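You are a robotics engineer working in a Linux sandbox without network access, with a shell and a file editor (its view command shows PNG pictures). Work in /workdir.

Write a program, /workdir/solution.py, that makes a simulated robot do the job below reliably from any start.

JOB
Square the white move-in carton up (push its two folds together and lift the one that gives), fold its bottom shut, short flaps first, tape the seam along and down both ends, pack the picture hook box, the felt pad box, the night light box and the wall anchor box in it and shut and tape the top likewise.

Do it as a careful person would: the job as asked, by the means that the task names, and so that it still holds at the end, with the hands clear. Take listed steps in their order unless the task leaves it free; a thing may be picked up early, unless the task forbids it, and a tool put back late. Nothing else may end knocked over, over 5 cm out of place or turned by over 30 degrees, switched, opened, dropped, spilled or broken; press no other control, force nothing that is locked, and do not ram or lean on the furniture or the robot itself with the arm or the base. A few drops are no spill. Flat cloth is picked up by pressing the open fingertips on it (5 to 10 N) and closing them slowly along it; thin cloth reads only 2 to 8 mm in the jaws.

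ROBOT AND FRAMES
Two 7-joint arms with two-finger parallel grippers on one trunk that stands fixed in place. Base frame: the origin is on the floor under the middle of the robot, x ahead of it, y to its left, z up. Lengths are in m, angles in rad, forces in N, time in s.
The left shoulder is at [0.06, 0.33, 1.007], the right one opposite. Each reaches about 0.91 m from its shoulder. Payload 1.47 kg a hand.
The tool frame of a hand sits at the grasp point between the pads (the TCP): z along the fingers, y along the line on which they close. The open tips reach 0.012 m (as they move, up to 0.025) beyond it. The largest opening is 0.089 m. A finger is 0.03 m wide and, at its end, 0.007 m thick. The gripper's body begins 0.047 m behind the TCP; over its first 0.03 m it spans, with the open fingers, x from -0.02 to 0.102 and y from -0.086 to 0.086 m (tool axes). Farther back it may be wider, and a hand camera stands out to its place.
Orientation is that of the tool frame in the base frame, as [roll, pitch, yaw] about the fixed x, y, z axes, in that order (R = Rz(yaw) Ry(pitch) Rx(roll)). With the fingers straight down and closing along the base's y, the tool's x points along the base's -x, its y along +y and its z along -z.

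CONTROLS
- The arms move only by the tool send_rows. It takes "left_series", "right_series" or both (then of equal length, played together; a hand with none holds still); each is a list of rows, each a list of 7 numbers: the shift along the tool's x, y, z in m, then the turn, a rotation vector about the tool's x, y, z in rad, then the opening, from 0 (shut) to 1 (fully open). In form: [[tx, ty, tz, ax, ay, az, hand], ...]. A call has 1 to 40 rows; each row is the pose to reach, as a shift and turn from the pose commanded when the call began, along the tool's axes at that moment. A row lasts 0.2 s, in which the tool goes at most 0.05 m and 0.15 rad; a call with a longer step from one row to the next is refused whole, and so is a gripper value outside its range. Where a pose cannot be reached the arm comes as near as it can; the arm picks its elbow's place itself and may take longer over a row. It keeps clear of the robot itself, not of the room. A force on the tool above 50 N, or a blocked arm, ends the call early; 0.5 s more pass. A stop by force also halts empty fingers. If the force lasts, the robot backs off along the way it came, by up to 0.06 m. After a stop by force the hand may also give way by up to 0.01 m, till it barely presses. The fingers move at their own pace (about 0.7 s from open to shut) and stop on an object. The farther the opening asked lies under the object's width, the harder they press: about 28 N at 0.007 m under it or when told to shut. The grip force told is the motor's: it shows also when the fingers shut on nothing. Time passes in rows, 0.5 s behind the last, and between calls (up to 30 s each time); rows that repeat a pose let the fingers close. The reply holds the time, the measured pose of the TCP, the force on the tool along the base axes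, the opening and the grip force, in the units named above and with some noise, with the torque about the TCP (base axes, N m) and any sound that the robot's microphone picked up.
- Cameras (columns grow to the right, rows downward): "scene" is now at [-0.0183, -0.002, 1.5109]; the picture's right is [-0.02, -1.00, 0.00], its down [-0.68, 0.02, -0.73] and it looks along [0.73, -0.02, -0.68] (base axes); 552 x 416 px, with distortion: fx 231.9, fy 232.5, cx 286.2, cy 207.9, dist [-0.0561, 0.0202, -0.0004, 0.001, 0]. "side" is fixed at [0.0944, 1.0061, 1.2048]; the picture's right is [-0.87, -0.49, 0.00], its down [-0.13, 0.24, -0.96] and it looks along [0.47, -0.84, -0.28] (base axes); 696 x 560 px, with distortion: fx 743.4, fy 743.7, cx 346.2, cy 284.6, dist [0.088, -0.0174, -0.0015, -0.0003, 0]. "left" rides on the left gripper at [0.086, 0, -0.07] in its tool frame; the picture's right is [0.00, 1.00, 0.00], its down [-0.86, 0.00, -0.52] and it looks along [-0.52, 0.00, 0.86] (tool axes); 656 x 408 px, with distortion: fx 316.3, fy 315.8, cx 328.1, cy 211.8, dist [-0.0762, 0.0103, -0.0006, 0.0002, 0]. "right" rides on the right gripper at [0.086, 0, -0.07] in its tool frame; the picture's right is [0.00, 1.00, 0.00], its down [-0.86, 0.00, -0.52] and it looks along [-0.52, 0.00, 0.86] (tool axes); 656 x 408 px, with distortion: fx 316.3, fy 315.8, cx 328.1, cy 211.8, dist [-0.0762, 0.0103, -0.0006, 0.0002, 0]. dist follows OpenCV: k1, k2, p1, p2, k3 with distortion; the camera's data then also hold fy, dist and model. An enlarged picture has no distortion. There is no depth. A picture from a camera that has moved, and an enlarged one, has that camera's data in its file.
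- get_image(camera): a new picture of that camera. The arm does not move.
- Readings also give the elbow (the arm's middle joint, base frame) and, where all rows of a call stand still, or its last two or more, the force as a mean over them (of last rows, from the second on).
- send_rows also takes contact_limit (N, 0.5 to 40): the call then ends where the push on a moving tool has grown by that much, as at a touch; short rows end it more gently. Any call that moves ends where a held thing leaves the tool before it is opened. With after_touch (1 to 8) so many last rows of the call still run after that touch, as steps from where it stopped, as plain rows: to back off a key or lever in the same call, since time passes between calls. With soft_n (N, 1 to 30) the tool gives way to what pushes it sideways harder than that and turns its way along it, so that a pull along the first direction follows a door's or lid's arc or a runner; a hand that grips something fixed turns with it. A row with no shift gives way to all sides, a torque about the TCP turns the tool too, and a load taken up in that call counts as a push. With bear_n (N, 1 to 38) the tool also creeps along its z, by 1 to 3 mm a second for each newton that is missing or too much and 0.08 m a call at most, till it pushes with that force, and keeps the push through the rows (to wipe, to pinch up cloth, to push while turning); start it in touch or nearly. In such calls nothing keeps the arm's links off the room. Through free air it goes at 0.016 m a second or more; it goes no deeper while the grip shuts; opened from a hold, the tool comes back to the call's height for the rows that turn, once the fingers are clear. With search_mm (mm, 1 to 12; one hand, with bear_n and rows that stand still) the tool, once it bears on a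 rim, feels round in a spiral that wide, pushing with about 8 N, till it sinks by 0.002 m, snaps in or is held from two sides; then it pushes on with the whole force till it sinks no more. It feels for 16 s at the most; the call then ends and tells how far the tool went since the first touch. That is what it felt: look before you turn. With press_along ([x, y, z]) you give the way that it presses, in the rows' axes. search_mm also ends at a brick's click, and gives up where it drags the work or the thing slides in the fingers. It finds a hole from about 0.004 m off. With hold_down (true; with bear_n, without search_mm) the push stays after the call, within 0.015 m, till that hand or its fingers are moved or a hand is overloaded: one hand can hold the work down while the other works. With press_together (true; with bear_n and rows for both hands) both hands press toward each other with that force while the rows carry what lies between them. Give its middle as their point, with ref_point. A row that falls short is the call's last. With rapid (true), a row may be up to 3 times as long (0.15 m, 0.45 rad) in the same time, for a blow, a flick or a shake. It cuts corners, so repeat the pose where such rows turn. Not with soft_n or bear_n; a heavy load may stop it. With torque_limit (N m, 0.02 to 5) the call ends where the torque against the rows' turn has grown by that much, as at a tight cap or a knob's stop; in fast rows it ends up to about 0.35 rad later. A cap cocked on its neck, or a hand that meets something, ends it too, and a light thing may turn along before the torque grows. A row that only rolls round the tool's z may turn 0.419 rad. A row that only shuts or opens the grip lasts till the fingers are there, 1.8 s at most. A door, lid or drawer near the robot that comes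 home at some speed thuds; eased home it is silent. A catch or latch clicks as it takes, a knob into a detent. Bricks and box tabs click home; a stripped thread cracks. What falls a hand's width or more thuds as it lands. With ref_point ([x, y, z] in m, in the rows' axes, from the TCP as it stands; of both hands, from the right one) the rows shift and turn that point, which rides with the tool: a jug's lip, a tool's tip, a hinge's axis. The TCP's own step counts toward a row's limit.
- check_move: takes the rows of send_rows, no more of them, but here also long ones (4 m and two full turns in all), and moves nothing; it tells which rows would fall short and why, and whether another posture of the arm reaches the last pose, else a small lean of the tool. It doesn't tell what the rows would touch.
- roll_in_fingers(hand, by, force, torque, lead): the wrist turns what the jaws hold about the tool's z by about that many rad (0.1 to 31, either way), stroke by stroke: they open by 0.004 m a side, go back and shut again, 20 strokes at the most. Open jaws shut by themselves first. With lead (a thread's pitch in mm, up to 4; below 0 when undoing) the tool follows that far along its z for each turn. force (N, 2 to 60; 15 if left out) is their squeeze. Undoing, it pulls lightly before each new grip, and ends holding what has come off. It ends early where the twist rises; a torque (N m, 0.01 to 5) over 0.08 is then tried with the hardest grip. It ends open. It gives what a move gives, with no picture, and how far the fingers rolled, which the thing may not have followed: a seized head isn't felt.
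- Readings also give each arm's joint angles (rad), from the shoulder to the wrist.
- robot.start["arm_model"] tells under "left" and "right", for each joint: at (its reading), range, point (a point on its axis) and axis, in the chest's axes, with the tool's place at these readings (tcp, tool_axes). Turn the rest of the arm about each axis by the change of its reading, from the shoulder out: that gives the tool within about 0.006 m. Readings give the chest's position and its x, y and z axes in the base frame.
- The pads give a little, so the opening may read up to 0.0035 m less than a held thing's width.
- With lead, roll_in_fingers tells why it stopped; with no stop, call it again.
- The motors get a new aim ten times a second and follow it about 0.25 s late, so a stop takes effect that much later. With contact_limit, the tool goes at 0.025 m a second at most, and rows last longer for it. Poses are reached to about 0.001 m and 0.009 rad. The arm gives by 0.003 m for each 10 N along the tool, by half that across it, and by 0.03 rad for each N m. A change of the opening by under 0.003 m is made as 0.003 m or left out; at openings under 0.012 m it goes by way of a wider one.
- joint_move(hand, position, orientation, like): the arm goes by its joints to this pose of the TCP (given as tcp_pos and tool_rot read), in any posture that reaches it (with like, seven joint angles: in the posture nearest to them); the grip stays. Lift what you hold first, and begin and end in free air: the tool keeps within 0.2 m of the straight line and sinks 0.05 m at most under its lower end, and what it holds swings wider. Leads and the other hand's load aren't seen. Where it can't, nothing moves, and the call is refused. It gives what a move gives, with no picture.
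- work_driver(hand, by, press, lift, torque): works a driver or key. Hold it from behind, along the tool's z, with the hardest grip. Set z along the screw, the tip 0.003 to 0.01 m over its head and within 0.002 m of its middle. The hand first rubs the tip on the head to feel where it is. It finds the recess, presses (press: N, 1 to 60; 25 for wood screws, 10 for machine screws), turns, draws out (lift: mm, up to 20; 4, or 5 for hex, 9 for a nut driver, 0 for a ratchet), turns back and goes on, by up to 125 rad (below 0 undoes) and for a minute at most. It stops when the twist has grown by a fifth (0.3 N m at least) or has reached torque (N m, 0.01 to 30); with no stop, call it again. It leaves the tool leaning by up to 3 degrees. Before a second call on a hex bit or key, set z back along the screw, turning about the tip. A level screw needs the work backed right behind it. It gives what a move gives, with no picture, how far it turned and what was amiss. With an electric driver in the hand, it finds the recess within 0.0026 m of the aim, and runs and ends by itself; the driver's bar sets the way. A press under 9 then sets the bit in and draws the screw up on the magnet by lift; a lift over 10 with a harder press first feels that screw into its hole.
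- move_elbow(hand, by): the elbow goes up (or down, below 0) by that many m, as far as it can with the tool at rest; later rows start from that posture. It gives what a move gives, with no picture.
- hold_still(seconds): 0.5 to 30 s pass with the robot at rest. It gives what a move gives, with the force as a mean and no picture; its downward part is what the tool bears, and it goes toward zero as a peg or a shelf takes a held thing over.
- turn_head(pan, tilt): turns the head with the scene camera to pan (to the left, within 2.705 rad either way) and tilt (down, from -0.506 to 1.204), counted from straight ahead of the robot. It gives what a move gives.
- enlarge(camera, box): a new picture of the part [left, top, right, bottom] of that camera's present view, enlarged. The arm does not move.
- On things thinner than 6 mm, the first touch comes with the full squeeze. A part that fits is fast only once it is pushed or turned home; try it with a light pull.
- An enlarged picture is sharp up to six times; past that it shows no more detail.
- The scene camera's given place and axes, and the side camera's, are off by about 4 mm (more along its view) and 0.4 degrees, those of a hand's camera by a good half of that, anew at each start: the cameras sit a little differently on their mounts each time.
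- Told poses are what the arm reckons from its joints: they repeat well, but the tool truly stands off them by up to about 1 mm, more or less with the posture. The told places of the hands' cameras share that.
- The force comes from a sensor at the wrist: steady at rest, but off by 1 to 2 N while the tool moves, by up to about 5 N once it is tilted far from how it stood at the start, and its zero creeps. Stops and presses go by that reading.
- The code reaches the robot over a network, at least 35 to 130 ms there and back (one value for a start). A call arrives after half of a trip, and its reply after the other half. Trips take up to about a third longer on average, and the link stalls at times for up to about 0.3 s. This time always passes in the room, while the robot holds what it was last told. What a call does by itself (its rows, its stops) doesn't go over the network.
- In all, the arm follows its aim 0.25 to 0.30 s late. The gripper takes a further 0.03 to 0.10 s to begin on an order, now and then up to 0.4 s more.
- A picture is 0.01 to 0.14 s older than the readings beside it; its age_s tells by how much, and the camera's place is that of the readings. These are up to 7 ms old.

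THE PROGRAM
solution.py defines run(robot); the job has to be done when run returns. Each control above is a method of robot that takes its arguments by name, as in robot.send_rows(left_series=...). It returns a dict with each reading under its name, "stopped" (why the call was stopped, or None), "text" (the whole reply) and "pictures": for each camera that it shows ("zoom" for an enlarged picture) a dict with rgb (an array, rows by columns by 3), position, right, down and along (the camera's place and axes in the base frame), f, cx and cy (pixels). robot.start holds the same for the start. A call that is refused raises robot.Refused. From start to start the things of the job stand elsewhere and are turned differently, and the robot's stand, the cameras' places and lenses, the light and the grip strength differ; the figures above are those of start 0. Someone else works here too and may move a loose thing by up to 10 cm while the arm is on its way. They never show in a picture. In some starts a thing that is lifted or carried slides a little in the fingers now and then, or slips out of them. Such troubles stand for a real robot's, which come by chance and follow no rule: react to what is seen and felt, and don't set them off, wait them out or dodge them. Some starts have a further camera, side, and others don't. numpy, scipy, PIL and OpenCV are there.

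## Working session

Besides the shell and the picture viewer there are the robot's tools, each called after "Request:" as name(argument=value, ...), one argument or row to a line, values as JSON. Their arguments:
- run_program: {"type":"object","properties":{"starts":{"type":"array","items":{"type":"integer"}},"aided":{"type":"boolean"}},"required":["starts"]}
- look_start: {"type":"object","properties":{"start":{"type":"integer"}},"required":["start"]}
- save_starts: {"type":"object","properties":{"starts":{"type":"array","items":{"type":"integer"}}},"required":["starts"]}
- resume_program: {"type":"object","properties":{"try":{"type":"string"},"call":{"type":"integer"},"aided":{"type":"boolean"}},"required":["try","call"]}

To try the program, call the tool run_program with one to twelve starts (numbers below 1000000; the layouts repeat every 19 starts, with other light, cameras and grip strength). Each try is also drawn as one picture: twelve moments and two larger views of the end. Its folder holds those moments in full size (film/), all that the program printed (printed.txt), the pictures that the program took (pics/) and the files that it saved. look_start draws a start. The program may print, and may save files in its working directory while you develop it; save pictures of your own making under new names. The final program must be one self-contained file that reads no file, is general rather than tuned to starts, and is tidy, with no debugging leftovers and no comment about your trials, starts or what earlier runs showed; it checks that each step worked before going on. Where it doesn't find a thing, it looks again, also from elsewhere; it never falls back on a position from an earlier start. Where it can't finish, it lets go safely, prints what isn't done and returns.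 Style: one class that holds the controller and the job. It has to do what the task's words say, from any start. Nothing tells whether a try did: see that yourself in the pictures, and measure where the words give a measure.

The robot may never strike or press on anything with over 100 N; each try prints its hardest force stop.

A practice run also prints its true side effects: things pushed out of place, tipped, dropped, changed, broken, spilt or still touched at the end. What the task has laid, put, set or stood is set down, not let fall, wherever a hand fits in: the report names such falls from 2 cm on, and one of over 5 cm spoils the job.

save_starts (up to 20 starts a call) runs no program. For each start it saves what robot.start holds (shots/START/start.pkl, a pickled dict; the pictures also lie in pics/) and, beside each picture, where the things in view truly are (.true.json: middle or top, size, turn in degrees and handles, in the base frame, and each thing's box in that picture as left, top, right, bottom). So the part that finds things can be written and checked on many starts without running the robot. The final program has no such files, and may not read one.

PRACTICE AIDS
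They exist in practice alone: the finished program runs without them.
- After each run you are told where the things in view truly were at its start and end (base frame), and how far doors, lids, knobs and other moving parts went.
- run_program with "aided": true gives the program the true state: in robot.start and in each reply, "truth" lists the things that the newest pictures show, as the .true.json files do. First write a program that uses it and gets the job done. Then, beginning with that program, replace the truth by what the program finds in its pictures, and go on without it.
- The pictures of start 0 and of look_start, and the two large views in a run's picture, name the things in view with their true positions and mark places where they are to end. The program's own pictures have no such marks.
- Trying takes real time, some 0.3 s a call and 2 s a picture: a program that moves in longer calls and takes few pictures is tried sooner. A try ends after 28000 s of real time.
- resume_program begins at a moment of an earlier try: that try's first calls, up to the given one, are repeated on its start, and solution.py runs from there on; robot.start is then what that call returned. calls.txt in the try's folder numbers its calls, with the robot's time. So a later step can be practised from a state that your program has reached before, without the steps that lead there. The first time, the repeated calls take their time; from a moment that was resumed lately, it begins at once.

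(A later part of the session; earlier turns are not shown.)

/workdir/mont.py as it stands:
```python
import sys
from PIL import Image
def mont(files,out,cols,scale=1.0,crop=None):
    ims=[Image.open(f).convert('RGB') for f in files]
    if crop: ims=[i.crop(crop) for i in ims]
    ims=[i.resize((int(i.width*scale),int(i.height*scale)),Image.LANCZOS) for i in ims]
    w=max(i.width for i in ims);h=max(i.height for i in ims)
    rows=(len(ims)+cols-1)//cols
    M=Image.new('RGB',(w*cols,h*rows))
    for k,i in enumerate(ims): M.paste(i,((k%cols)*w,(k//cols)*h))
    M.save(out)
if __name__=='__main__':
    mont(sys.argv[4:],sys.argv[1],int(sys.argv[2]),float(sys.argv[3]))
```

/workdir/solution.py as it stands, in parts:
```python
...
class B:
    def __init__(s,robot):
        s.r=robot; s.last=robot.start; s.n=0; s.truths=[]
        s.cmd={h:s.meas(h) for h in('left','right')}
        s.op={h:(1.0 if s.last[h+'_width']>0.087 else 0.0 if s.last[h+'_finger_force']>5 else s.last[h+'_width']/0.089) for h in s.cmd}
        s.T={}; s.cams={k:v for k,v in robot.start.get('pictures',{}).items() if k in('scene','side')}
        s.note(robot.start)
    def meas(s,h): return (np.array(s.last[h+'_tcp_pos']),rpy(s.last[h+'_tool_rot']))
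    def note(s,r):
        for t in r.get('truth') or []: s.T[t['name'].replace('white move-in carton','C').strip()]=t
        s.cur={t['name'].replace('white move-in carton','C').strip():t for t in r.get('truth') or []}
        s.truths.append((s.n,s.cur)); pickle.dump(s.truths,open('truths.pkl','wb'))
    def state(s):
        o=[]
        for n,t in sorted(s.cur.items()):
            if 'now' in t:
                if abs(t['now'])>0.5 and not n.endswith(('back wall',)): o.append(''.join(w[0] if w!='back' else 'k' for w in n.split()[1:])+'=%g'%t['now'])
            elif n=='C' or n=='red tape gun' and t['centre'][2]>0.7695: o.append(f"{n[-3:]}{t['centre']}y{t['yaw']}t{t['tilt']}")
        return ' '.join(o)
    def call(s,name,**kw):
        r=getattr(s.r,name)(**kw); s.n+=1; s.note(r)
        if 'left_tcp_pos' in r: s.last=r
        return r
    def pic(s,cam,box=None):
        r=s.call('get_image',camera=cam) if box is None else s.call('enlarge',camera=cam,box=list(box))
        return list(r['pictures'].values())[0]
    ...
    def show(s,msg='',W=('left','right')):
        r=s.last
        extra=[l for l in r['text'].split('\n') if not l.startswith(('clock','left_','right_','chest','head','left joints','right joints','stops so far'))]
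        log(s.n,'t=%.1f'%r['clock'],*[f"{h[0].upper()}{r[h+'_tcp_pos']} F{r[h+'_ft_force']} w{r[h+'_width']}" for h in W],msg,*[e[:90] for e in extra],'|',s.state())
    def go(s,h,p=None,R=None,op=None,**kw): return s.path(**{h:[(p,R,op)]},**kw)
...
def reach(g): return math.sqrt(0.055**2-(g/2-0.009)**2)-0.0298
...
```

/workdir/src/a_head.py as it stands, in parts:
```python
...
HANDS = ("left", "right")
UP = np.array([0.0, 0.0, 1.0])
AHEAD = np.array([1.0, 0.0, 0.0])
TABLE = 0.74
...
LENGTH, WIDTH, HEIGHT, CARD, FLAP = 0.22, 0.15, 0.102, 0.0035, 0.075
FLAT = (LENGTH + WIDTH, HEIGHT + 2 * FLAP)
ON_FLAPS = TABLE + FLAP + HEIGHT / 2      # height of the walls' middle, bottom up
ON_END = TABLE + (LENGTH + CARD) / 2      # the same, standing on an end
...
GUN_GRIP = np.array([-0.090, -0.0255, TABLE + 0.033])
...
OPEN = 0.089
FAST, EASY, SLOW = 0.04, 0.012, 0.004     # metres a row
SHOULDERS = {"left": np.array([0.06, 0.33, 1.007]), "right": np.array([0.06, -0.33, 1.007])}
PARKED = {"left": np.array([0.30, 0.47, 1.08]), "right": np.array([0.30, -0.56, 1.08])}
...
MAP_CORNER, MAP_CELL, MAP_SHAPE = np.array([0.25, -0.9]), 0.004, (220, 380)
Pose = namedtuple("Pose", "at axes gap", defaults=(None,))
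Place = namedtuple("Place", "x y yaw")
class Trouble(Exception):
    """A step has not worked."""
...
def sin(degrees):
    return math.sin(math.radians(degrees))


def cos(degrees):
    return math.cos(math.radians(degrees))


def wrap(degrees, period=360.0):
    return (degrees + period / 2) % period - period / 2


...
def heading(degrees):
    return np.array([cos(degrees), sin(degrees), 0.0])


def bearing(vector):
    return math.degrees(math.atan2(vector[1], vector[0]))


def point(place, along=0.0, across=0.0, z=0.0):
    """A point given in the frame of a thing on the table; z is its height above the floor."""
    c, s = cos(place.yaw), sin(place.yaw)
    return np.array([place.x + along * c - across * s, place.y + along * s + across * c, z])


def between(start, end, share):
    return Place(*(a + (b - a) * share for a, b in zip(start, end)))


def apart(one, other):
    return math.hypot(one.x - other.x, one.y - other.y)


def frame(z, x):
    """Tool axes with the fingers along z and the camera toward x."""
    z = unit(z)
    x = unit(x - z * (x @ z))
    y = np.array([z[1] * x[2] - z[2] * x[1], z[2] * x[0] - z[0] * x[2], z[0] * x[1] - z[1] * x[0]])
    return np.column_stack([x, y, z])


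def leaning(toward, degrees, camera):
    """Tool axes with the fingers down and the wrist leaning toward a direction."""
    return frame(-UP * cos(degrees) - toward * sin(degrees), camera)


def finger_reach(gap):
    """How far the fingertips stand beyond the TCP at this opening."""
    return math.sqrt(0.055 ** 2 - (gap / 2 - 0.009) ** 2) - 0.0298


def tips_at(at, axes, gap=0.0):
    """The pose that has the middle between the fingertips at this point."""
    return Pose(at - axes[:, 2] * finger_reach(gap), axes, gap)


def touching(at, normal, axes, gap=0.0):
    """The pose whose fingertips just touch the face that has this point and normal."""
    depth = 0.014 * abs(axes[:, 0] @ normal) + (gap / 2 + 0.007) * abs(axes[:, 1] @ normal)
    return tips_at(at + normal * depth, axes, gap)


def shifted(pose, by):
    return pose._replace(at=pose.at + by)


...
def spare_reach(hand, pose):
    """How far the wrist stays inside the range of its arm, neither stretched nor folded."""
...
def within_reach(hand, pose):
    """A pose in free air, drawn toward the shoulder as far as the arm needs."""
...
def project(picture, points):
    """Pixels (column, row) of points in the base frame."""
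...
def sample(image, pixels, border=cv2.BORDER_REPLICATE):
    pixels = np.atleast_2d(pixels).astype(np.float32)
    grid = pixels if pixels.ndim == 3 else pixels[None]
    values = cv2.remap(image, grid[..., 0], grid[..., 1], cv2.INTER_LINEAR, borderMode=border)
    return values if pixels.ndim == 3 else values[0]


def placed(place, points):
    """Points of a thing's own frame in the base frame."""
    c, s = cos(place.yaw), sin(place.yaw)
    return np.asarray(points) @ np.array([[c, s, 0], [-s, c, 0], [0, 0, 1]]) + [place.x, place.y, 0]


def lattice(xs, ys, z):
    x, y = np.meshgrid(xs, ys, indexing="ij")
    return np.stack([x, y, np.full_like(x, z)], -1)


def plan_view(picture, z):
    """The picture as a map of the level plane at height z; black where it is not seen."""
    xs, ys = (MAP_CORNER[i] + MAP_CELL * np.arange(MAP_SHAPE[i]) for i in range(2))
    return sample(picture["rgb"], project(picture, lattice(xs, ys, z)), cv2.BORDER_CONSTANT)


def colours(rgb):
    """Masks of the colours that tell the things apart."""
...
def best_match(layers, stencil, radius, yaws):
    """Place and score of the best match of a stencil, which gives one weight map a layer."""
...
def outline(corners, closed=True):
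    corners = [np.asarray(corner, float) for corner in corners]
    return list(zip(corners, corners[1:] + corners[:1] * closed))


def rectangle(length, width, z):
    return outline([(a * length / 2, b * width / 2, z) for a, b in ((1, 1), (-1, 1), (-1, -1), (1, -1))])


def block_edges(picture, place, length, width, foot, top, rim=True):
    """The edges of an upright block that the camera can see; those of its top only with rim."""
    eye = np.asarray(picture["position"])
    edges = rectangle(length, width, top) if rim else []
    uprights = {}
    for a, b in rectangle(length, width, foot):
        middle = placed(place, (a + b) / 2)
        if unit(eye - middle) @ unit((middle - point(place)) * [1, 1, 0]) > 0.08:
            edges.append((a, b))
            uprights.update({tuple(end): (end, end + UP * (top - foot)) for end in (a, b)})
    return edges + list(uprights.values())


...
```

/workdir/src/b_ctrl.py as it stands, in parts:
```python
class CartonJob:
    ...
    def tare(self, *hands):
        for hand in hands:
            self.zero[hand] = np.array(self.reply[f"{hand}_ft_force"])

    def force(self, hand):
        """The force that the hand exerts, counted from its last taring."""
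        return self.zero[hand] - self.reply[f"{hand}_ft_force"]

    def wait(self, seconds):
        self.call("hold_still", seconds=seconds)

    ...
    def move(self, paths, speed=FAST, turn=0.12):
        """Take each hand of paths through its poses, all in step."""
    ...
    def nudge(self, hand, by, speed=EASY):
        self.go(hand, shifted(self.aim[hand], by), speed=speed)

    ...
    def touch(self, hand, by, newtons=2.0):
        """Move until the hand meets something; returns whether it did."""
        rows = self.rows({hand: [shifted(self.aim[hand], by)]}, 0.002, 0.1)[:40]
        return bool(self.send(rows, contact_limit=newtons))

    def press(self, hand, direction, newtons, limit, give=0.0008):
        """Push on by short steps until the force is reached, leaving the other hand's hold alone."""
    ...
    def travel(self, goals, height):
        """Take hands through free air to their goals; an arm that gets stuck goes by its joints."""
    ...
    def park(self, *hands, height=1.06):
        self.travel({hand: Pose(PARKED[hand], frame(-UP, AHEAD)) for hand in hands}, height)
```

```bash
cd /workdir && cat > src/c_see.py <<'EOF'

    # Looking

    def picture(self, control, **arguments):
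        picture = dict(next(iter(self.call(control, **arguments)["pictures"].values())))
        if arguments["camera"] == "scene":
            picture["position"] = np.asarray(picture["position"]) + self.sight_error
        return picture

    def look_around(self):
        self.overview = self.picture("get_image", camera="scene")
        return self.overview

    def look_at(self, spot, radius):
        """An enlarged picture of the scene camera."""
        rows, columns = self.overview["rgb"].shape[:2]
        half = self.overview["f"] * radius / ((spot - self.overview["position"]) @ self.overview["along"])
        half = np.minimum([half, half * rows / columns], [columns / 2, rows / 2])
        middle = np.clip(project(self.overview, spot), half, [columns, rows] - half)
        return self.picture("enlarge", camera="scene", box=[int(v) for v in (*(middle - half), *(middle + half))])

    def views(self, hand, spot):
        """Pictures of the table: from the head, and then from a hand held over it."""
        yield self.look_around()
        self.park(*HANDS)
        yield self.look_around()
        self.travel({hand: Pose(np.array([0.45, spot[1], 1.1]), leaning(-AHEAD, 45, AHEAD), OPEN)}, 1.06)
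        picture = self.picture("get_image", camera=hand)
        self.park(hand)
        yield picture

    def find_flat(self):
        """The flat carton; its yaw points from the fold that stays down to the fold that lifts."""
        def stencil(along, across):
            outside = np.maximum(abs(along) - FLAT[0] / 2, abs(across) - FLAT[1] / 2)
            return outside < 0, (outside >= 0) & (outside < 0.02)

        for view in self.views("right", SHOULDERS["right"]):
            masks = colours(plan_view(view, FLAT_TOP))
            rough, score = best_match([masks["white"], masks["blue"]], stencil, 0.26, range(-180, 0, 4))
            if score < 0.7:
                continue
            picture = self.look_at(point(rough, z=FLAT_TOP), 0.32)
            flat, seen = fit_edges(picture, rectangle(*FLAT, FLAT_TOP - 0.002), rough, 0.02, 5)
            if seen < 0.6:
                continue
            grey = picture["rgb"].mean(-1).astype(np.float32)
            slots = []
            for side in (-1, 1):
                strip = lattice(side * (LENGTH - WIDTH) / 2 + np.linspace(-0.008, 0.008, 17),
                                np.r_[-0.115:-0.06:0.005, 0.065:0.12:0.005], FLAT_TOP)
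                shade = np.median(sample(grey, project(picture, placed(flat, strip))), axis=1)
                slots.append(shade.min() / shade.max())
            return flat if slots[0] < slots[1] else flat._replace(yaw=flat.yaw + 180)
        raise Trouble("the flat carton is not to be seen")

    def fit_flat(self, guess):
        """The flat carton where it should be, or else wherever it has got to."""
        picture = self.look_at(point(guess, z=FLAT_TOP), 0.32)
        flat, seen = fit_edges(picture, rectangle(*FLAT, FLAT_TOP - 0.002), guess, 0.025, 6)
        return flat if seen > 0.6 else self.find_flat()

    def find_gun(self):
        """The middle of the gun's roll, and the way that its tip points."""
        def stencil(along, across):
            radius = np.hypot(along, across)
            handle = (abs(along + 0.125) < 0.055) & (abs(across - GUN_GRIP[1]) < 0.012)
            return radius < 0.03, (radius > 0.038) & (radius < 0.052), handle

        for view in self.views("right", PARKED["right"]):
            masks = colours(plan_view(view, TABLE + 0.05))
            rough, score = best_match([masks["red"], masks["orange"], masks["red"]], stencil, 0.2, range(-180, 180, 6))
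            gun = self.fit_gun(rough) if score > 0.6 else None
            if gun:
                return gun
        raise Trouble("the tape gun is not to be seen")

    def fit_gun(self, guess):
        gun, seen = fit_edges(self.look_at(point(guess, -0.05, z=TABLE + 0.04), 0.2), GUN_EDGES, guess, 0.015, 8)
        return gun if seen > 0.55 else None

    def map_table(self):
        """Chart the table's front edge and how far each spot lies from the things around the carton."""
        cells = lattice(*(MAP_CORNER[i] + MAP_CELL * np.arange(MAP_SHAPE[i]) for i in range(2)), 0.0)
        view = plan_view(self.overview, TABLE)
        blue = colours(view)["blue"]
        middle = abs(cells[0, :, 1] + 0.15) < 0.4
        light = np.where(blue, view[..., 2], 0)[:, middle]
        rows = np.percentile(light, 70, axis=1)
        self.table_edge = cells[np.argmax(rows > 0.75 * np.median(light[light > 0])), 0, 0]
        along, across = local(self.carton, cells)
        flat = (abs(along) < FLAT[0] / 2 + 0.014) & (abs(across) < FLAT[1] / 2 + 0.014)
        taken = ~blue & ~flat & (cells[..., 0] > self.table_edge + 0.015)
        taken = cv2.morphologyEx(np.uint8(taken), cv2.MORPH_OPEN, np.ones((8, 8), np.uint8))
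        along, across = local(self.gun, cells)
        taken[np.hypot(along, across) < 0.056] = 1
        taken[(along > -0.19) & (along < 0.12) & (abs(across - GUN_GRIP[1]) < 0.015)] = 1
        self.clearance = MAP_CELL * (cv2.distanceTransform(1 - taken, cv2.DIST_L2, 5)
                                     - cv2.distanceTransform(taken, cv2.DIST_L2, 5))

    def room(self, points):
        """How far the nearest of each set of points stays from other things."""
        return sample(self.clearance, ((points[..., :2] - MAP_CORNER) / MAP_CELL)[..., ::-1]).min(-1)

    def best_spot(self, wish, yaws, zones, foot, poses, swept=None):
        """The place near wish with room in its zones, the table under its foot and its poses in reach."""
        grid = lattice(np.arange(0.42, 0.76, 0.01), np.arange(-0.5, 0.15, 0.01), 0.0).reshape(-1, 3)
        best = (-np.inf, wish)
        for yaw in yaws:
            origin = Place(0.0, 0.0, yaw)
            margins = [self.room(grid[:, None] + placed(origin, zones)),
                       grid[:, 0] + placed(origin, foot)[:, 0].min() - self.table_edge]
            margins += [spare_reach(hand, shifted(pose, grid)) for hand, pose in poses(origin)]
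            for share in (0.25, 0.5, 0.75) if swept is not None else ():
                passing = grid[:, None] * share + placed(between(wish, origin, share), swept)
                margins.append(self.room(passing) + 0.012)
            score = (np.minimum(np.min(margins, axis=0), 0.015) * 30 + np.minimum(margins, 0.03).sum(0)
                     - np.linalg.norm(grid - point(wish), axis=1) - 0.002 * abs(yaw - wish.yaw))
            if score.max() > best[0]:
                best = (score.max(), Place(*grid[score.argmax(), :2], yaw))
        return best[1]
EOF
python3 - <<'EOF'
s=open('/workdir/src/a_head.py').read()
s=s.replace('''ON_FLAPS =''','''FLAT_TOP = TABLE + 0.008
ON_FLAPS =''')
s=s.replace('''def lattice(xs''','''def local(place, points):
    """Points of the base frame along and across a thing."""
    offset = points - point(place)
    return offset @ heading(place.yaw), offset @ heading(place.yaw + 90)


def lattice(xs''')
s=s.replace('''def plan_view(''','''def patch(back, front, right, left):
    """Points that fill a rectangle in a thing's own frame."""
    along, across = (np.linspace(a, b, 2 + int((b - a) / 0.03)) for a, b in ((back, front), (right, left)))
    return lattice(along, across, 0.0).reshape(-1, 3)


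def plan_view(''')
s=s.replace('''def block_edges(''','''def circle(radius, z):
    return outline([heading(angle) * radius + UP * z for angle in range(0, 360, 15)])


GUN_EDGES = circle(0.054, TABLE + 0.055) + circle(0.034, TABLE + 0.055) + [
    (np.array([-0.185, side, z]), np.array([-0.065, side, z])) for side, z in ((-0.0375, TABLE + 0.04), (-0.0135, TABLE + 0.02))]


def block_edges(''')
open('/workdir/src/a_head.py','w').write(s)
EOF
cat > src/d_job.py <<'EOF'

    # Squaring the carton up

    def survey(self):
        self.park(*HANDS, height=1.0)
        self.call("turn_head", pan=-0.12, tilt=0.87)
        self.carton = self.find_flat()
        self.gun = self.gun_home = self.find_gun()
        self.map_table()

    @staticmethod
    def squaring_hands(flat):
        """The hand that stops the one fold and the hand that lifts the other."""
        return HANDS if sin(flat.yaw) < 0 else HANDS[::-1]

    @staticmethod
    def stopping(flat, angle, squeeze):
        """Shut fingers against the fold that stays down; they lean away as the wall comes up."""
        way = heading(flat.yaw)
        lean, rise = np.interp(angle, [45, 75], [15, 42]), np.interp(angle, [45, 80], [0, 0.032])
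        edge = point(flat, -FLAT[0] / 2, z=TABLE + 0.0035 + rise) - 0.02 * AHEAD
        edge += way * (squeeze + rise * math.tan(math.radians(90 - max(angle, 45))))
        return tips_at(edge - 0.007 * (way * cos(lean) + UP * sin(lean)), leaning(-way, lean, AHEAD))

    @staticmethod
    def lifting(flat, angle, squeeze):
        """Open fingers astride the fold that gives, on its arc."""
        way, gap, lean = heading(flat.yaw), 0.05, 20
        fold = point(flat, (LENGTH - WIDTH) / 2 + WIDTH * cos(angle), z=TABLE + CARD + WIDTH * sin(angle))
        drop = np.interp(angle, [25, 70], [-0.0008, 0.0135])
        slope = min(sin(lean) / cos(lean), cos(angle) / sin(angle))
        edge = fold - 0.02 * AHEAD - UP * drop + way * (CARD * sin(angle) - max(drop, 0.0) * slope)
        edge -= squeeze * (way * cos(min(angle, 45)) + UP * sin(min(angle, 45)) * (angle > 10))
        return tips_at(edge - (way * cos(lean) - UP * sin(lean)) * gap / 2, leaning(way, lean, AHEAD), gap)

    @staticmethod
    def dragging(flat, height):
        axes = leaning(-AHEAD, 8, heading(wrap(flat.yaw + 90, 180)))
        return tips_at(point(flat, z=FLAT_TOP + height), axes, OPEN)

    def flat_spot(self, flat):
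        """Where the flat carton leaves room for a hand at each fold."""
        stop, lifter = self.squaring_hands(flat)
        body = patch(-FLAT[0] / 2, FLAT[0] / 2, -FLAT[1] / 2, FLAT[1] / 2)
        near = 0.02 * np.sign(sin(flat.yaw))
        zones = np.vstack([body, patch(-FLAT[0] / 2 - 0.04, -FLAT[0] / 2, -FLAT[1] / 2, FLAT[1] / 2),
                           patch(FLAT[0] / 2, FLAT[0] / 2 + 0.065, near - 0.02, near + 0.02)])

        def poses(place):
            return [(stop, self.stopping(place, 2, -0.015)), (lifter, self.lifting(place, 2, -0.015)),
                    (lifter, self.lifting(place, 110, 0.0)), (lifter, self.lifting(place, 133, 0.0)),
                    *self.clamp(self.lying(place), LENGTH, TABLE + 0.1, self.first_pitch(place)).items()]

        square = 90 * np.sign(sin(flat.yaw))
        wish = flat._replace(yaw=square + wrap(flat.yaw - square))
        foot = patch(-FLAT[0] / 2 - 0.02, 0.1, -0.05, 0.05)
        return self.best_spot(wish, square + np.arange(-20, 21, 4), zones, foot, poses, body)

    def calibrate(self, hand):
        """Correct the scene camera's place by where it sees the open fingertips."""
        pose = self.pose(hand)
        tips = pose.at + pose.axes[:, 2] * finger_reach(pose.gap)
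        picture = self.look_at(tips, 0.14)
        self.last_picture = picture, pose

    def make_room(self):
        """Press on the flat carton and slide it clear of its neighbours."""
        for _ in range(4):
            spot = self.flat_spot(self.carton)
            self.travel({"right": self.dragging(self.carton, 0.1)}, 0.95)
            flat = self.fit_flat(self.carton)
            if apart(flat, self.carton) > 0.02:
                self.park("right", height=0.95)
                self.carton = self.find_flat()
                continue
            self.go("right", self.dragging(flat, 0.015))
            self.tare("right")
            if not self.touch("right", -0.03 * UP):
                raise Trouble("the flat carton is not under the hand")
            self.calibrate("right")
            self.press("right", -UP, 7.0, 0.015, give=0.0004)
            height = self.aim["right"].at[2] - self.dragging(flat, 0.0).at[2]
            flat = flat._replace(yaw=spot.yaw + wrap(flat.yaw - spot.yaw))
            self.go("right", *(self.dragging(between(flat, spot, share), height) for share in (0.25, 0.5, 0.75, 1.0)),
                    speed=EASY, turn=0.05)
            self.go("right", self.dragging(spot, 0.02), speed=EASY)
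            self.go("right", shifted(self.lifting(spot, 2, -0.015), 0.15 * UP))
            self.carton = self.fit_flat(spot)
            if apart(self.carton, spot) < 0.012 and abs(wrap(self.carton.yaw - spot.yaw)) < 4:
                return
        raise Trouble("the flat carton does not slide clear")

    def square_up(self):
        """Push the folds together, lift the one that gives and bend the creases past square."""
        flat = self.carton
        stop, lifter = self.squaring_hands(flat)
        stances = {stop: self.stopping(flat, 2, -0.012), lifter: self.lifting(flat, 2, -0.012)}
        self.travel({hand: shifted(pose, 0.12 * UP) for hand, pose in stances.items()}, 0.95)
        self.move({hand: [shifted(pose, 0.008 * UP)] for hand, pose in stances.items()})
        self.tare(*HANDS)
        errors = {}
        for hand, pose in stances.items():
            if not self.touch(hand, -0.025 * UP):
                raise Trouble("the table is not under the hand")
            low = touching(TABLE * UP, UP, pose.axes, pose.gap).at[2]
            errors[hand] = UP * (self.pose(hand).at[2] - low)
            self.nudge(hand, 0.003 * UP)
        self.note(errors)

        def play(angles, squeezes, speed):
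            self.move({stop: [shifted(self.stopping(flat, *step), errors[stop]) for step in zip(angles, squeezes)],
                       lifter: [shifted(self.lifting(flat, *step), errors[lifter]) for step in zip(angles, squeezes)]},
                      speed)

        play([2, 2, 2], [-0.012, 0.0, 0.008], SLOW)
        for first, last in ((2, 10), (10, 20), (20, 35), (35, 55), (55, 75), (75, 92)):
            angles = np.linspace(first, last, 6)[1:]
            play(angles, np.interp(angles, [20, 60], [0.008, 0.0]), EASY)
            if np.linalg.norm(self.force(lifter)) > 28:
                raise Trouble("the fold does not give")
        self.go(stop, shifted(self.aim[stop], 0.05 * (UP - heading(flat.yaw))),
                within_reach(stop, shifted(self.aim[stop], 0.2 * (UP - heading(flat.yaw)))))
        self.go(lifter, *(self.lifting(flat, angle, 0.0) for angle in range(97, 134, 6)), speed=EASY)
        self.wait(4)
        self.go(lifter, *(self.lifting(flat, angle, 0.0) for angle in range(127, 84, -6)),
                shifted(self.lifting(flat, 80, -0.01), 0.05 * UP), speed=EASY)
        self.carton = self.lying(flat)

    # Turning it over

    @staticmethod
    def lying(flat):
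        """The squared carton, with its yaw from left to right."""
        return Place(*point(flat, -WIDTH / 2 + 0.012)[:2], wrap(flat.yaw + 90, 180) - 90)

    @staticmethod
    def first_pitch(flat):
        """The bottom's flaps lie toward the robot where the fold that lifts is the right one."""
        return 60 if sin(flat.yaw) < 0 else -30

    @staticmethod
    def clamp(place, span, z, pitch, squeeze=0.0):
        """The hands on two opposite walls: the left is a pivot, the right's two fingers do the turning."""
        way = heading(place.yaw)
        wrist = UP * cos(pitch) - heading(place.yaw + 90) * sin(pitch)
        pivot, turner = leaning(-way, 28, -way), frame(-way * sin(26) - wrist * cos(26), way)
        middle, half = point(place, z=z), (span + 2 * CARD) / 2 - squeeze
        return {"left": tips_at(middle - way * half + 0.012 * pivot[:, 0], pivot),
                "right": tips_at(middle + way * half + 0.012 * turner[:, 0], turner, 0.06)}
EOF
cat > src/z_dev.py <<'EOF'


import pickle, json, time, traceback, os
from PIL import Image
np.set_printoptions(precision=4, suppress=True, linewidth=220)
LOG = open('log.txt', 'w')
def log(*a): print(*a, file=LOG, flush=True)
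def P(p): return '(%.4f,%.4f,%.1f)' % tuple(p) if p is not None else None
_fit = fit_edges
FITS = []
def fit_edges(picture, edges, guess, shift, turn):
    t = time.time(); r = _fit(picture, edges, guess, shift, turn)
    im = np.ascontiguousarray(picture['rgb']).copy()
    for a, b in edges:
        for k in np.linspace(0, 1, max(2, int(np.linalg.norm(b - a) / 0.008))):
            u = project(picture, placed(r[0], a + (b - a) * k)); cv2.circle(im, (int(u[0] * 16), int(u[1] * 16)), 14, (255, 0, 255), -1, cv2.LINE_AA, 4)
    FITS.append(1); Image.fromarray(im).save('fit_%03d.png' % len(FITS))
    log('  fit', len(FITS), P(guess), '->', P(r[0]), 'seen %.2f' % r[1], '%.1fs' % (time.time() - t))
    return r
class Dev(CartonJob):
    def __init__(s, robot):
        s.n = 0; s.T = {}; s.said = {}
        super().__init__(robot); s.truth(robot.start)
    def truth(s, r):
        s.cur = {t['name'].replace('white move-in carton', 'C').strip(): t for t in r.get('truth') or []}
        s.T.update(s.cur)
    def state(s):
        o = []
        for n, t in sorted(s.cur.items()):
            if 'now' in t:
                if n.endswith(('back wall', 'right wall')): continue
                k = ''.join(w[0] if w != 'back' else 'k' for w in n.split()[1:]); v = '%d' % round(t['now'])
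            elif 'centre' in t: k = n.split()[-2 if 'box' in n else -1][:4]; v = '%s/%d/%d' % (','.join('%.3f' % x for x in t['centre']), t.get('yaw', 0), t.get('tilt', 0))
            else: continue
            if s.said.get(k, '0') != v: o.append(k + '=' + v); s.said[k] = v
        return ' '.join(o)
    def call(s, control, **a):
        r = super().call(control, **a); s.n += 1; s.truth(r)
        if 'left_tcp_pos' in r and control not in ('enlarge', 'get_image'):
            hs = [h for h in HANDS if h + '_series' in a or a.get('hand') == h or np.linalg.norm(s.force(h)) > 4 and not s.held[h]]
            extra = [l[:150] for l in r['text'].split('\n') if not l.startswith(('clock', 'left_', 'right_', 'chest', 'head', 'left joints', 'right joints', 'stops so far'))]
            extra = ['TOUCH' if 'as much as was asked' in e else e for e in extra]
            log(s.n, *['%s%s F%s%s' % (h[0].upper(), ','.join('%.3f' % x for x in r[h + '_tcp_pos']), ','.join('%.1f' % x for x in s.force(h)), ' w%.4f' % r[h + '_width'] if r[h + '_finger_force'] > 3 and r[h + '_width'] > 0.001 else '') for h in hs], *extra, '|', s.state())
        else:
            st = s.state()
            if st: log(s.n, control, '|', st)
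        return r
    def note(s, *a): log('  note', *a)
    def best_spot(s, wish, yaws, zones, foot, poses, swept=None):
        r = super().best_spot(wish, yaws, zones, foot, poses, swept)
        log('  spot', P(wish), '->', P(r), 'room %.3f foot %.3f reach' % (s.room(placed(r, zones)[None])[0], placed(r, foot)[:, 0].min() - s.table_edge), np.round([spare_reach(h, p) for h, p in poses(r)], 3))
        im = np.repeat(np.clip(128 + s.clearance * 1500, 0, 255).astype(np.uint8)[..., None], 3, 2); im[s.clearance < 0] = (200, 0, 0)
        for q in ((placed(r, zones)[:, :2] - MAP_CORNER) / MAP_CELL).astype(int): im[q[0], q[1]] = (0, 0, 255)
        im[int((s.table_edge - MAP_CORNER[0]) / MAP_CELL)] = (0, 255, 0)
        Image.fromarray(im[::-1, ::-1]).save('spot_%03d.png' % s.n)
        return r
    def save(s, name):
        d = {k: v for k, v in s.__dict__.items() if k != 'robot'}
        pickle.dump(json.loads('{}') or freeze(d), open('state_%s.pkl' % name, 'wb')); log('=== %s call %d t=%.0f carton %s' % (name, s.n, s.reply['clock'], P(s.carton)))
    def load(s, path):
        s.__dict__.update(thaw(pickle.load(open(path, 'rb')))); s.reply = dict(s.reply, **{k: v for k, v in s.robot.start.items() if k.startswith(('left_', 'right_'))}); s.said = {}
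    def snap(s, at, radius=0.25): s.look_at(np.array(at, float), radius)
def freeze(o):
    if isinstance(o, (Pose, Place)): return {'__nt': type(o).__name__, 'v': [freeze(x) for x in o]}
    if isinstance(o, dict): return {k: freeze(v) for k, v in o.items()}
    if isinstance(o, (list, tuple)): return type(o)(freeze(x) for x in o)
    return o
def thaw(o):
    if isinstance(o, dict): return globals()[o['__nt']](*[thaw(x) for x in o['v']]) if '__nt' in o else {k: thaw(v) for k, v in o.items()}
    if isinstance(o, (list, tuple)): return type(o)(thaw(x) for x in o)
    return o
def run(robot):
    j = Dev(robot)
    if STATE: j.load(STATE)
    try:
        for i, step in enumerate(STEPS):
            j.save('%d_%s' % (i, step.split('(')[0].replace('j.', '')))
            exec(step if '(' in step else 'j.%s()' % step, dict(globals(), j=j))
        j.save('end')
    except Exception:
        log(traceback.format_exc()[-700:]); j.save('fail')
        if j.carton: j.snap(point(j.carton, z=0.85), 0.35)
EOF
cat > build.sh <<'EOF'
#!/bin/bash
# build.sh                       -> final solution.py
# build.sh STATE step step ...   -> dev solution.py (STATE = - or run:name)
cd /workdir
if [ $# = 0 ]; then cat src/[a-y]_*.py > solution.py; else
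  st=$1; shift
  [ "$st" = - ] && st="" || st=$(ls /workdir/runs/${st%%:*}_*/state_*${st##*:}*.pkl | head -1)
  cat src/[a-z]_*.py > solution.py
  python3 - "$st" "$@" >> solution.py <<'PY'
import sys
print('STATE=%r\nSTEPS=%r'%(sys.argv[1],sys.argv[2:]))
PY
  [ -n "$st" ] && grep -h "=== $(basename $st .pkl | cut -c7-)" $(dirname $st)/log.txt
fi
python3 -m py_compile solution.py
EOF
chmod +x build.sh
cat > l.sh <<'EOF'
#!/bin/bash
# l.sh [run-number] : log of a run (N= tail lines, G= grep)
d=$(ls -d /workdir/runs/${1:-}* | sort | tail -1); echo $d
grep -E "${G:-.}" $d/log.txt | cut -c1-${W:-230} | tail -${N:-70}
EOF
cat > p.sh <<'EOF'
#!/bin/bash
# p.sh cols scale files-regex [run] : montage of pictures of the newest run -> v/a.png
d=$(ls -d /workdir/runs/${4:-}* | sort | tail -1)
f=$(ls $d/*.png $d/pics/*.png | grep -E "$3" | tail -${N:-12})
python3 /workdir/mont.py /workdir/v/a.png $1 $2 $f && echo $f | tr ' ' '\n' | xargs -n1 basename | tr '\n' ' '
EOF
chmod +x l.sh p.sh; ./build.sh - survey make_room square_up 'j.snap(point(j.carton,z=.8))'
```

```text
(no output)
```

Request:
run_program(
  starts=[11],
  aided=true,
)

```text
start 11: the program ran to its end; ended at 87 s after 52 calls; force stops 0; side effects: none; picture: runs/028_start11/film.png
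truly, at the start (base frame, m): white move-in carton middle [0.59, -0.28, 0.742], turned -90.0 degrees; picture hook box middle [0.538, 0.032, 0.766], turned -79.0 degrees; white move-in carton inside top [0.545, -0.28, 0.818], turned -90.0 degrees; felt pad box middle [0.559, -0.082, 0.763], turned -79.0 degrees; night light box middle [0.636, 0.05, 0.768], turned -79.0 degrees; wall anchor box middle [0.657, -0.064, 0.765], turned -79.0 degrees; white move-in carton front bottom flap middle [0.501, -0.28, 0.742], turned to 0.0 degrees (shut 90.0, open 0.0); white move-in carton left bottom flap middle [0.505, -0.245, 0.748], turned to 0.0 degrees (shut 90.0, open 0.0); white move-in carton back bottom flap middle [0.501, -0.43, 0.751], turned to 0.0 degrees (shut 90.0, open 0.0); white move-in carton left wall middle [0.59, -0.245, 0.748], turned to 2.0 degrees (shut 90.0, open 0.0); white move-in carton right bottom flap middle [0.505, -0.465, 0.744], turned to -0.0 degrees (shut 90.0, open 0.0); spares board middle [0.598, -0.016, 0.744], turned -79.0 degrees; white move-in carton back wall middle [0.59, -0.43, 0.751], turned to 178.0 degrees (shut 90.0, open 0.0); white move-in carton left top flap middle [0.675, -0.245, 0.748], turned to 0.0 degrees (shut 90.0, open 0.0); white move-in carton front top flap middle [0.679, -0.28, 0.742], turned to 0.0 degrees (shut 90.0, open 0.0); white move-in carton back top flap middle [0.679, -0.43, 0.751], turned to 0.0 degrees (shut 90.0, open 0.0)
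truly, at the end (base frame, m): white move-in carton middle [0.486, -0.288, 0.742], turned -99.0 degrees; picture hook box middle [0.538, 0.032, 0.766], turned -79.0 degrees; white move-in carton inside top [0.442, -0.28, 0.818], turned -99.0 degrees; felt pad box middle [0.559, -0.082, 0.763], turned -79.0 degrees; night light box middle [0.636, 0.05, 0.768], turned -79.0 degrees; wall anchor box middle [0.657, -0.064, 0.765], turned -79.0 degrees; white move-in carton back wall middle [0.485, -0.294, 0.895], turned to 92.4 degrees (shut 90.0, open 0.0); white move-in carton right wall middle [0.467, -0.401, 0.819], turned to 87.6 degrees (shut 90.0, open 0.0); white move-in carton back bottom flap middle [0.397, -0.279, 0.895], turned to 0.0 degrees (shut 90.0, open 0.0); white move-in carton right bottom flap middle [0.383, -0.387, 0.818], turned to -0.0 degrees (shut 90.0, open 0.0); white move-in carton back top flap middle [0.572, -0.308, 0.895], turned to 0.0 degrees (shut 90.0, open 0.0); white move-in carton right top flap middle [0.551, -0.415, 0.818], turned to -0.0 degrees (shut 90.0, open 0.0); spares board middle [0.598, -0.016, 0.744], turned -79.0 degrees; white move-in carton front bottom flap middle [0.398, -0.273, 0.742], turned to 1.0 degrees (shut 90.0, open 0.0); white move-in carton left wall middle [0.503, -0.18, 0.819], turned to 87.6 degrees (shut 90.0, open 0.0); white move-in carton front top flap middle [0.573, -0.302, 0.742], turned to 0.4 degrees (shut 90.0, open 0.0)
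truly, parts that move: white move-in carton front bottom flap turns from 90 (shut) to 0 (open) degrees: 0 at the start, 0 to 1 on the way, 1 at the end; white move-in carton left bottom flap turns from 90 (shut) to 0 (open) degrees: 0 at the start, 0 to 0 on the way, 0 at the end; white move-in carton back bottom flap turns from 90 (shut) to 0 (open) degrees: 0 at the start, 0 to 0 on the way, 0 at the end; white move-in carton left wall turns from 90 (shut) to 0 (open) degrees: 2 at the start, 2 to 134.8 on the way, 87.6 at the end; white move-in carton right bottom flap turns from 90 (shut) to 0 (open) degrees: -0 at the start, -0 to -0 on the way, -0 at the end; white move-in carton back wall turns from 90 (shut) to 0 (open) degrees: 178 at the start, 45.2 to 178 on the way, 92.4 at the end; white move-in carton left top flap turns from 90 (shut) to 0 (open) degrees: 0 at the start, 0 to 0 on the way, 0 at the end; white move-in carton front top flap turns from 90 (shut) to 0 (open) degrees: 0 at the start, 0 to 0.4 on the way, 0.4 at the end
```

```bash
cd /workdir && ./l.sh; ./p.sh 3 0.9 'fit_|spot_|zoom'
```

```text
/workdir/runs/028_start11
=== 0_survey call 0 t=0 carton None
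1 L0.397,0.192,1.073 F0.3,-0.5,0.4 R0.378,-0.403,1.056 F-0.5,-0.1,-0.6 right hand out of reach, approached as far as the arm can: row 13 (row 13: the arm would meet the robot's body; short by 0.008 m and 0.087 rad) | C=0.590,-0.28
2 L0.300,0.470,1.080 F0.2,0.2,0.2 | 
3 L0.300,0.469,1.081 F-0.2,-0.1,0.3 | 
4 R0.300,-0.560,1.080 F-0.1,0.1,-0.4 | 
5 R0.300,-0.559,1.080 F0.0,0.1,-0.6 | 
6 | 
  fit 1 (0.5860,-0.3480,-88.0) -> (0.5860,-0.3525,-89.4) seen 0.96 0.2s
  fit 2 (0.6300,-0.5960,6.0) -> (0.6248,-0.5930,16.5) seen 0.99 0.2s
=== 1_make_room call 10 t=13 carton (0.5860,-0.3525,-89.4)
  spot (0.5860,-0.3525,-89.4) -> (0.4600,-0.3600,-94.0) room 0.001 foot 0.009 reach [0.145 0.251 0.196 0.18  0.15  0.063]
11 R0.583,-0.352,0.859 F0.3,0.1,-0.3 | 
  fit 3 (0.5860,-0.3525,-89.4) -> (0.5835,-0.3519,-88.6) seen 0.95 0.1s
13 R0.580,-0.352,0.773 F0.2,-0.2,0.2 | 
14 R0.580,-0.351,0.768 F-0.4,0.1,-1.3 TOUCH | 
16 R0.581,-0.352,0.767 F0.7,-0.1,-4.2 | 
17 R0.581,-0.352,0.767 F0.6,0.0,-5.9 | 
18 R0.462,-0.360,0.767 F-2.5,0.4,-4.8 | C=0.493,-0.287,0.742/-94/0
19 R0.459,-0.361,0.779 F0.0,0.4,-0.5 | C=0.492,-0.287,0.742/-94/0
20 R0.429,-0.544,0.929 F-0.7,0.3,-0.5 | 
  fit 4 (0.4600,-0.3600,-94.0) -> (0.4831,-0.3600,-93.8) seen 0.96 0.2s
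  spot (0.4831,-0.3600,-93.8) -> (0.4700,-0.3600,-102.0) room 0.007 foot 0.006 reach [0.107 0.23  0.196 0.186 0.107 0.042]
22 R0.482,-0.361,0.860 F-0.3,0.6,-0.5 | 
  fit 5 (0.4831,-0.3600,-93.8) -> (0.4825,-0.3600,-93.8) seen 0.91 0.2s
24 R0.482,-0.361,0.775 F-0.4,0.2,-0.3 | 
25 R0.481,-0.361,0.768 F0.4,0.0,-0.4 TOUCH | 
27 R0.482,-0.361,0.767 F3.0,1.6,-6.3 | C=0.492,-0.287,0.743/-94/0
28 R0.471,-0.360,0.768 F-1.8,1.3,-3.9 | C=0.489,-0.286,0.744/-101/1
29 R0.468,-0.360,0.780 F0.0,0.5,-0.1 | C=0.488,-0.286,0.742/-101/0
30 R0.412,-0.539,0.930 F0.0,0.7,-0.4 | 
  fit 6 (0.4700,-0.3600,-102.0) -> (0.4706,-0.3581,-100.6) seen 0.98 0.1s
=== 2_square_up call 31 t=43 carton (0.4706,-0.3581,-100.6)
32 L0.490,-0.152,0.917 F1.0,0.2,0.5 R0.418,-0.536,0.925 F-0.1,0.0,-0.5 | 
33 L0.489,-0.151,0.885 F0.8,0.4,0.5 R0.418,-0.536,0.900 F-0.4,0.0,-0.5 | 
34 L0.490,-0.151,0.773 F0.9,0.2,0.1 R0.418,-0.536,0.788 F-0.4,0.4,-0.5 | 
35 L0.490,-0.151,0.765 F0.2,0.3,0.3 TOUCH | 
36 L0.490,-0.151,0.768 F-0.2,0.1,0.4 | 
37 R0.418,-0.536,0.773 F0.1,-0.6,-0.5 TOUCH | 
38 R0.418,-0.535,0.776 F0.2,-0.1,0.2 | 
  note {'left': array([-0.    , -0.    , -0.0007]), 'right': array([0.    , 0.    , 0.0001])}
39 L0.489,-0.163,0.765 F1.0,-13.9,-6.5 R0.420,-0.524,0.781 F1.6,11.3,0.3 w0.0521 | C=0.490,-0.288,0.742/-101/0
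40 L0.490,-0.164,0.765 F1.1,-13.4,-6.5 R0.421,-0.522,0.802 F1.5,11.7,-0.1 w0.0521 | C=0.490,-0.288,0.749/-101/4
41 L0.490,-0.164,0.765 F1.1,-13.7,-6.4 R0.422,-0.519,0.826 F1.8,14.6,-1.6 w0.0527 | C=0.490,-0.287,0.756/-101/7
42 L0.491,-0.161,0.765 F0.4,-13.7,-6.5 R0.426,-0.508,0.860 F2.6,20.4,-4.5 w0.0539 | C=0.492,-0.282,0.766/-101/13
43 L0.489,-0.160,0.767 F-0.1,-9.9,1.5 R0.433,-0.467,0.893 F2.7,8.4,-8.1 w0.0515 | C=0.489,-0.289,0.744/-100/1 fbf=1 lw=55
44 L0.489,-0.157,0.780 F-0.1,-6.7,2.5 R0.443,-0.418,0.912 F-1.7,3.9,-10.4 w0.0527 | C=0.489,-0.291,0.754/-100/6 lw=85
45 L0.489,-0.153,0.788 F0.7,-2.2,2.4 R0.450,-0.377,0.914 F-0.9,1.5,-5.3 | C=0.487,-0.290,0.751/-100/5 lw=100
46 L0.496,-0.104,0.839 F0.9,-0.4,0.8 stopped in row 3 (right hand): the held thing left the tool; the commanded pose is now the measured one | C=0.485,-0.290,0.742/-99/0 lw=96
47 L0.525,0.043,0.988 F1.0,-0.4,1.1 | 
48 R0.463,-0.291,0.869 F0.4,-0.2,-1.3 | C=0.486,-0.288,0.742/-99/0 lw=135
49 | lw=134
50 R0.441,-0.407,0.953 F0.0,-0.2,0.2 | lw=88
51 R0.440,-0.411,0.963 F0.1,0.4,-0.1 | 
=== 3_snap call 51 t=87 carton (0.4822,-0.2962,-100.6)
=== end call 52 t=87 carton (0.4822,-0.2962,-100.6)
fit_006.png 010_zoom.png 012_zoom.png 015_zoom.png 018_zoom.png 026_zoom.png 028_zoom.png 032_zoom.png 038_zoom.png 066_zoom.png spot_010.png spot_021.png 
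```

```bash
cd /workdir && ./p.sh 3 0.9 'fit_00[126]|spot_021|018_zoom|066_zoom'
```

```text
fit_001.png fit_002.png fit_006.png 018_zoom.png 066_zoom.png spot_021.png 
```

View /workdir/v/a.png

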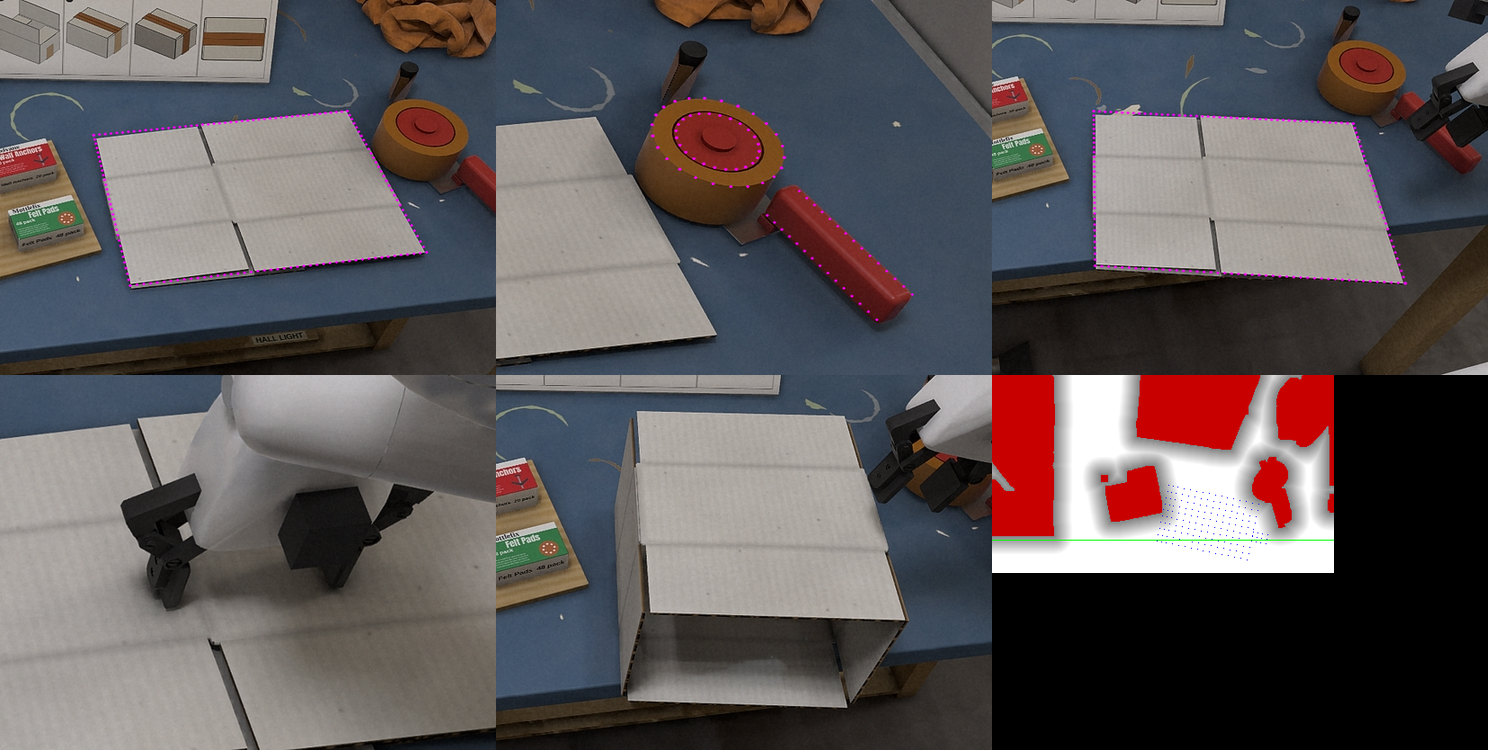

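```bash
cd /workdir && cat > t.py <<'EOF'
exec(open('src/a_head.py').read())
import cam,json,time
out={'scene':[],'left':[],'right':[]}
for s in range(19):
    T={}
    for c in out: T.update({t['name']:t for t in json.load(open(f'shots/{s}/pics/000_{c}.true.json'))['things']})
    a=np.array(T['white move-in carton left wall']['pivot']) if 'white move-in carton left wall' in T else None
    C=T['white move-in carton']; ax=[t['axis'] for n,t in T.items() if n.endswith('front bottom flap')]
    yaw=C['yaw']; tr=Place(*point(Place(*C['centre'][:2],yaw),0.075)[:2],yaw)
    l=''
    for c in out:
        p=cam.load(f'shots/{s}/pics/000_{c}')
        f,q=fit_edges(p,rectangle(*FLAT,FLAT_TOP),tr,0.02,4)
        if q>0.6: out[c].append((f.x-tr.x,f.y-tr.y,(f.yaw-tr.yaw)/1000)); l+=' %s %5.1f %5.1f %4.1f q%.2f'%(c,*(np.array(out[c][-1])*1000),q)
    print(s,l)
for c in out: o=np.array(out[c])*1000; print(c,len(o),o.mean(0).round(1),o.std(0).round(1))
EOF
python3 t.py
```

```text
0  scene -10.0  -4.0  0.6 q0.92 left   1.0   1.0  1.3 q0.78 right   5.0  -1.5  0.2 q0.89Traceback (most recent call last):
  File "/workdir/t.py", line 8, in <module>
    C=T['white move-in carton']; ax=[t['axis'] for n,t in T.items() if n.endswith('front bottom flap')]
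      ~^^^^^^^^^^^^^^^^^^^^^^^^
KeyError: 'white move-in carton'
```

```bash
cd /workdir && python3 - <<'EOF'
s=open('t.py').read()
s=s.replace("""    C=T['white move-in carton']; ax=[t['axis'] for n,t in T.items() if n.endswith('front bottom flap')]
    yaw=C['yaw']; tr=Place(*point(Place(*C['centre'][:2],yaw),0.075)[:2],yaw)""","""    C=T['white move-in carton back wall']; yaw=bearing(C['axis'])+90
    tr=Place(*point(Place(*C['centre'][:2],yaw),-0.075)[:2],yaw)""")
open('t.py','w').write(s)
EOF
python3 t.py
```

```text
0  scene -10.0  -4.0  0.6 q0.92 left   1.0   1.0  1.3 q0.78 right   5.0  -1.5  0.2 q0.89
1  scene   0.0  -6.0  0.6 q0.98 right  -3.0  -1.5  0.2 q0.95
2  scene   6.0  -2.0 -0.6 q0.87 left   3.0  -5.0 -0.3 q0.66 right  -0.5  -4.0  1.3 q0.85
3  scene  12.0  -4.0  0.6 q1.00 left  -2.0   0.0  0.6 q0.66 right   1.5  -1.0  0.8 q0.97
4  scene   8.0   8.0  0.6 q0.99 right  -1.5  -5.0  1.0 q1.00
5  scene  12.0  -2.0  0.6 q1.00 right   5.5  -3.0  0.0 q1.00
6  scene  14.0   2.0  0.0 q0.99 left  -1.0  -5.0 -0.6 q0.92 right   1.5  -3.0 -0.8 q0.95
7  scene  -2.0   0.0  0.6 q0.98 left   6.0   5.0  3.5 q0.75 right  -0.5  -3.0  0.8 q0.89
8  scene   8.0  12.0  0.0 q0.93 left   1.0   5.0  1.9 q0.75 right   2.5  -2.0  0.3 q0.89
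9  scene  12.0   0.0  0.6 q0.87 left   0.0   4.0  3.8 q0.68 right   1.0  -2.5 -0.8 q0.91
10  scene  -4.0   0.0  1.3 q0.99 right   0.5   0.0  0.8 q0.89
11  scene  -4.0   4.0  1.3 q1.00 left   1.0   2.0  0.0 q0.85 right   0.0  -4.0  0.5 q0.92
12  scene  16.0   2.0  0.6 q1.00 right  -1.5   1.5  0.3 q1.00
13  scene  -2.0  -4.0 -0.6 q0.98 left  -2.0   1.0  0.6 q0.85 right   3.0  -2.0  0.3 q0.98
14  scene  12.0 -18.0  0.0 q1.00 left   6.0  -5.0  1.9 q0.66 right   1.0  -1.0  0.8 q0.99
15  scene  -4.0  -6.0 -0.6 q0.89 left   6.0  -6.0  0.6 q0.79 right   6.0   3.0  0.0 q1.00
16  scene  18.0   4.0  0.0 q0.98 right  -1.0  -3.5  0.6 q1.00
17  scene  14.0   6.0  1.3 q1.00 left   3.0   1.0  1.0 q0.72 right   0.5  -1.0  1.1 q0.98
18  scene  12.0 -10.0  0.6 q1.00 right  -4.0  -2.5  0.2 q0.80
scene 19 [ 6.2 -0.9  0.4] [8.2 6.6 0.6]
left 12 [ 1.8 -0.2  1.2] [2.9 3.9 1.3]
right 19 [ 0.8 -1.9  0.4] [2.6 1.9 0.5]
```

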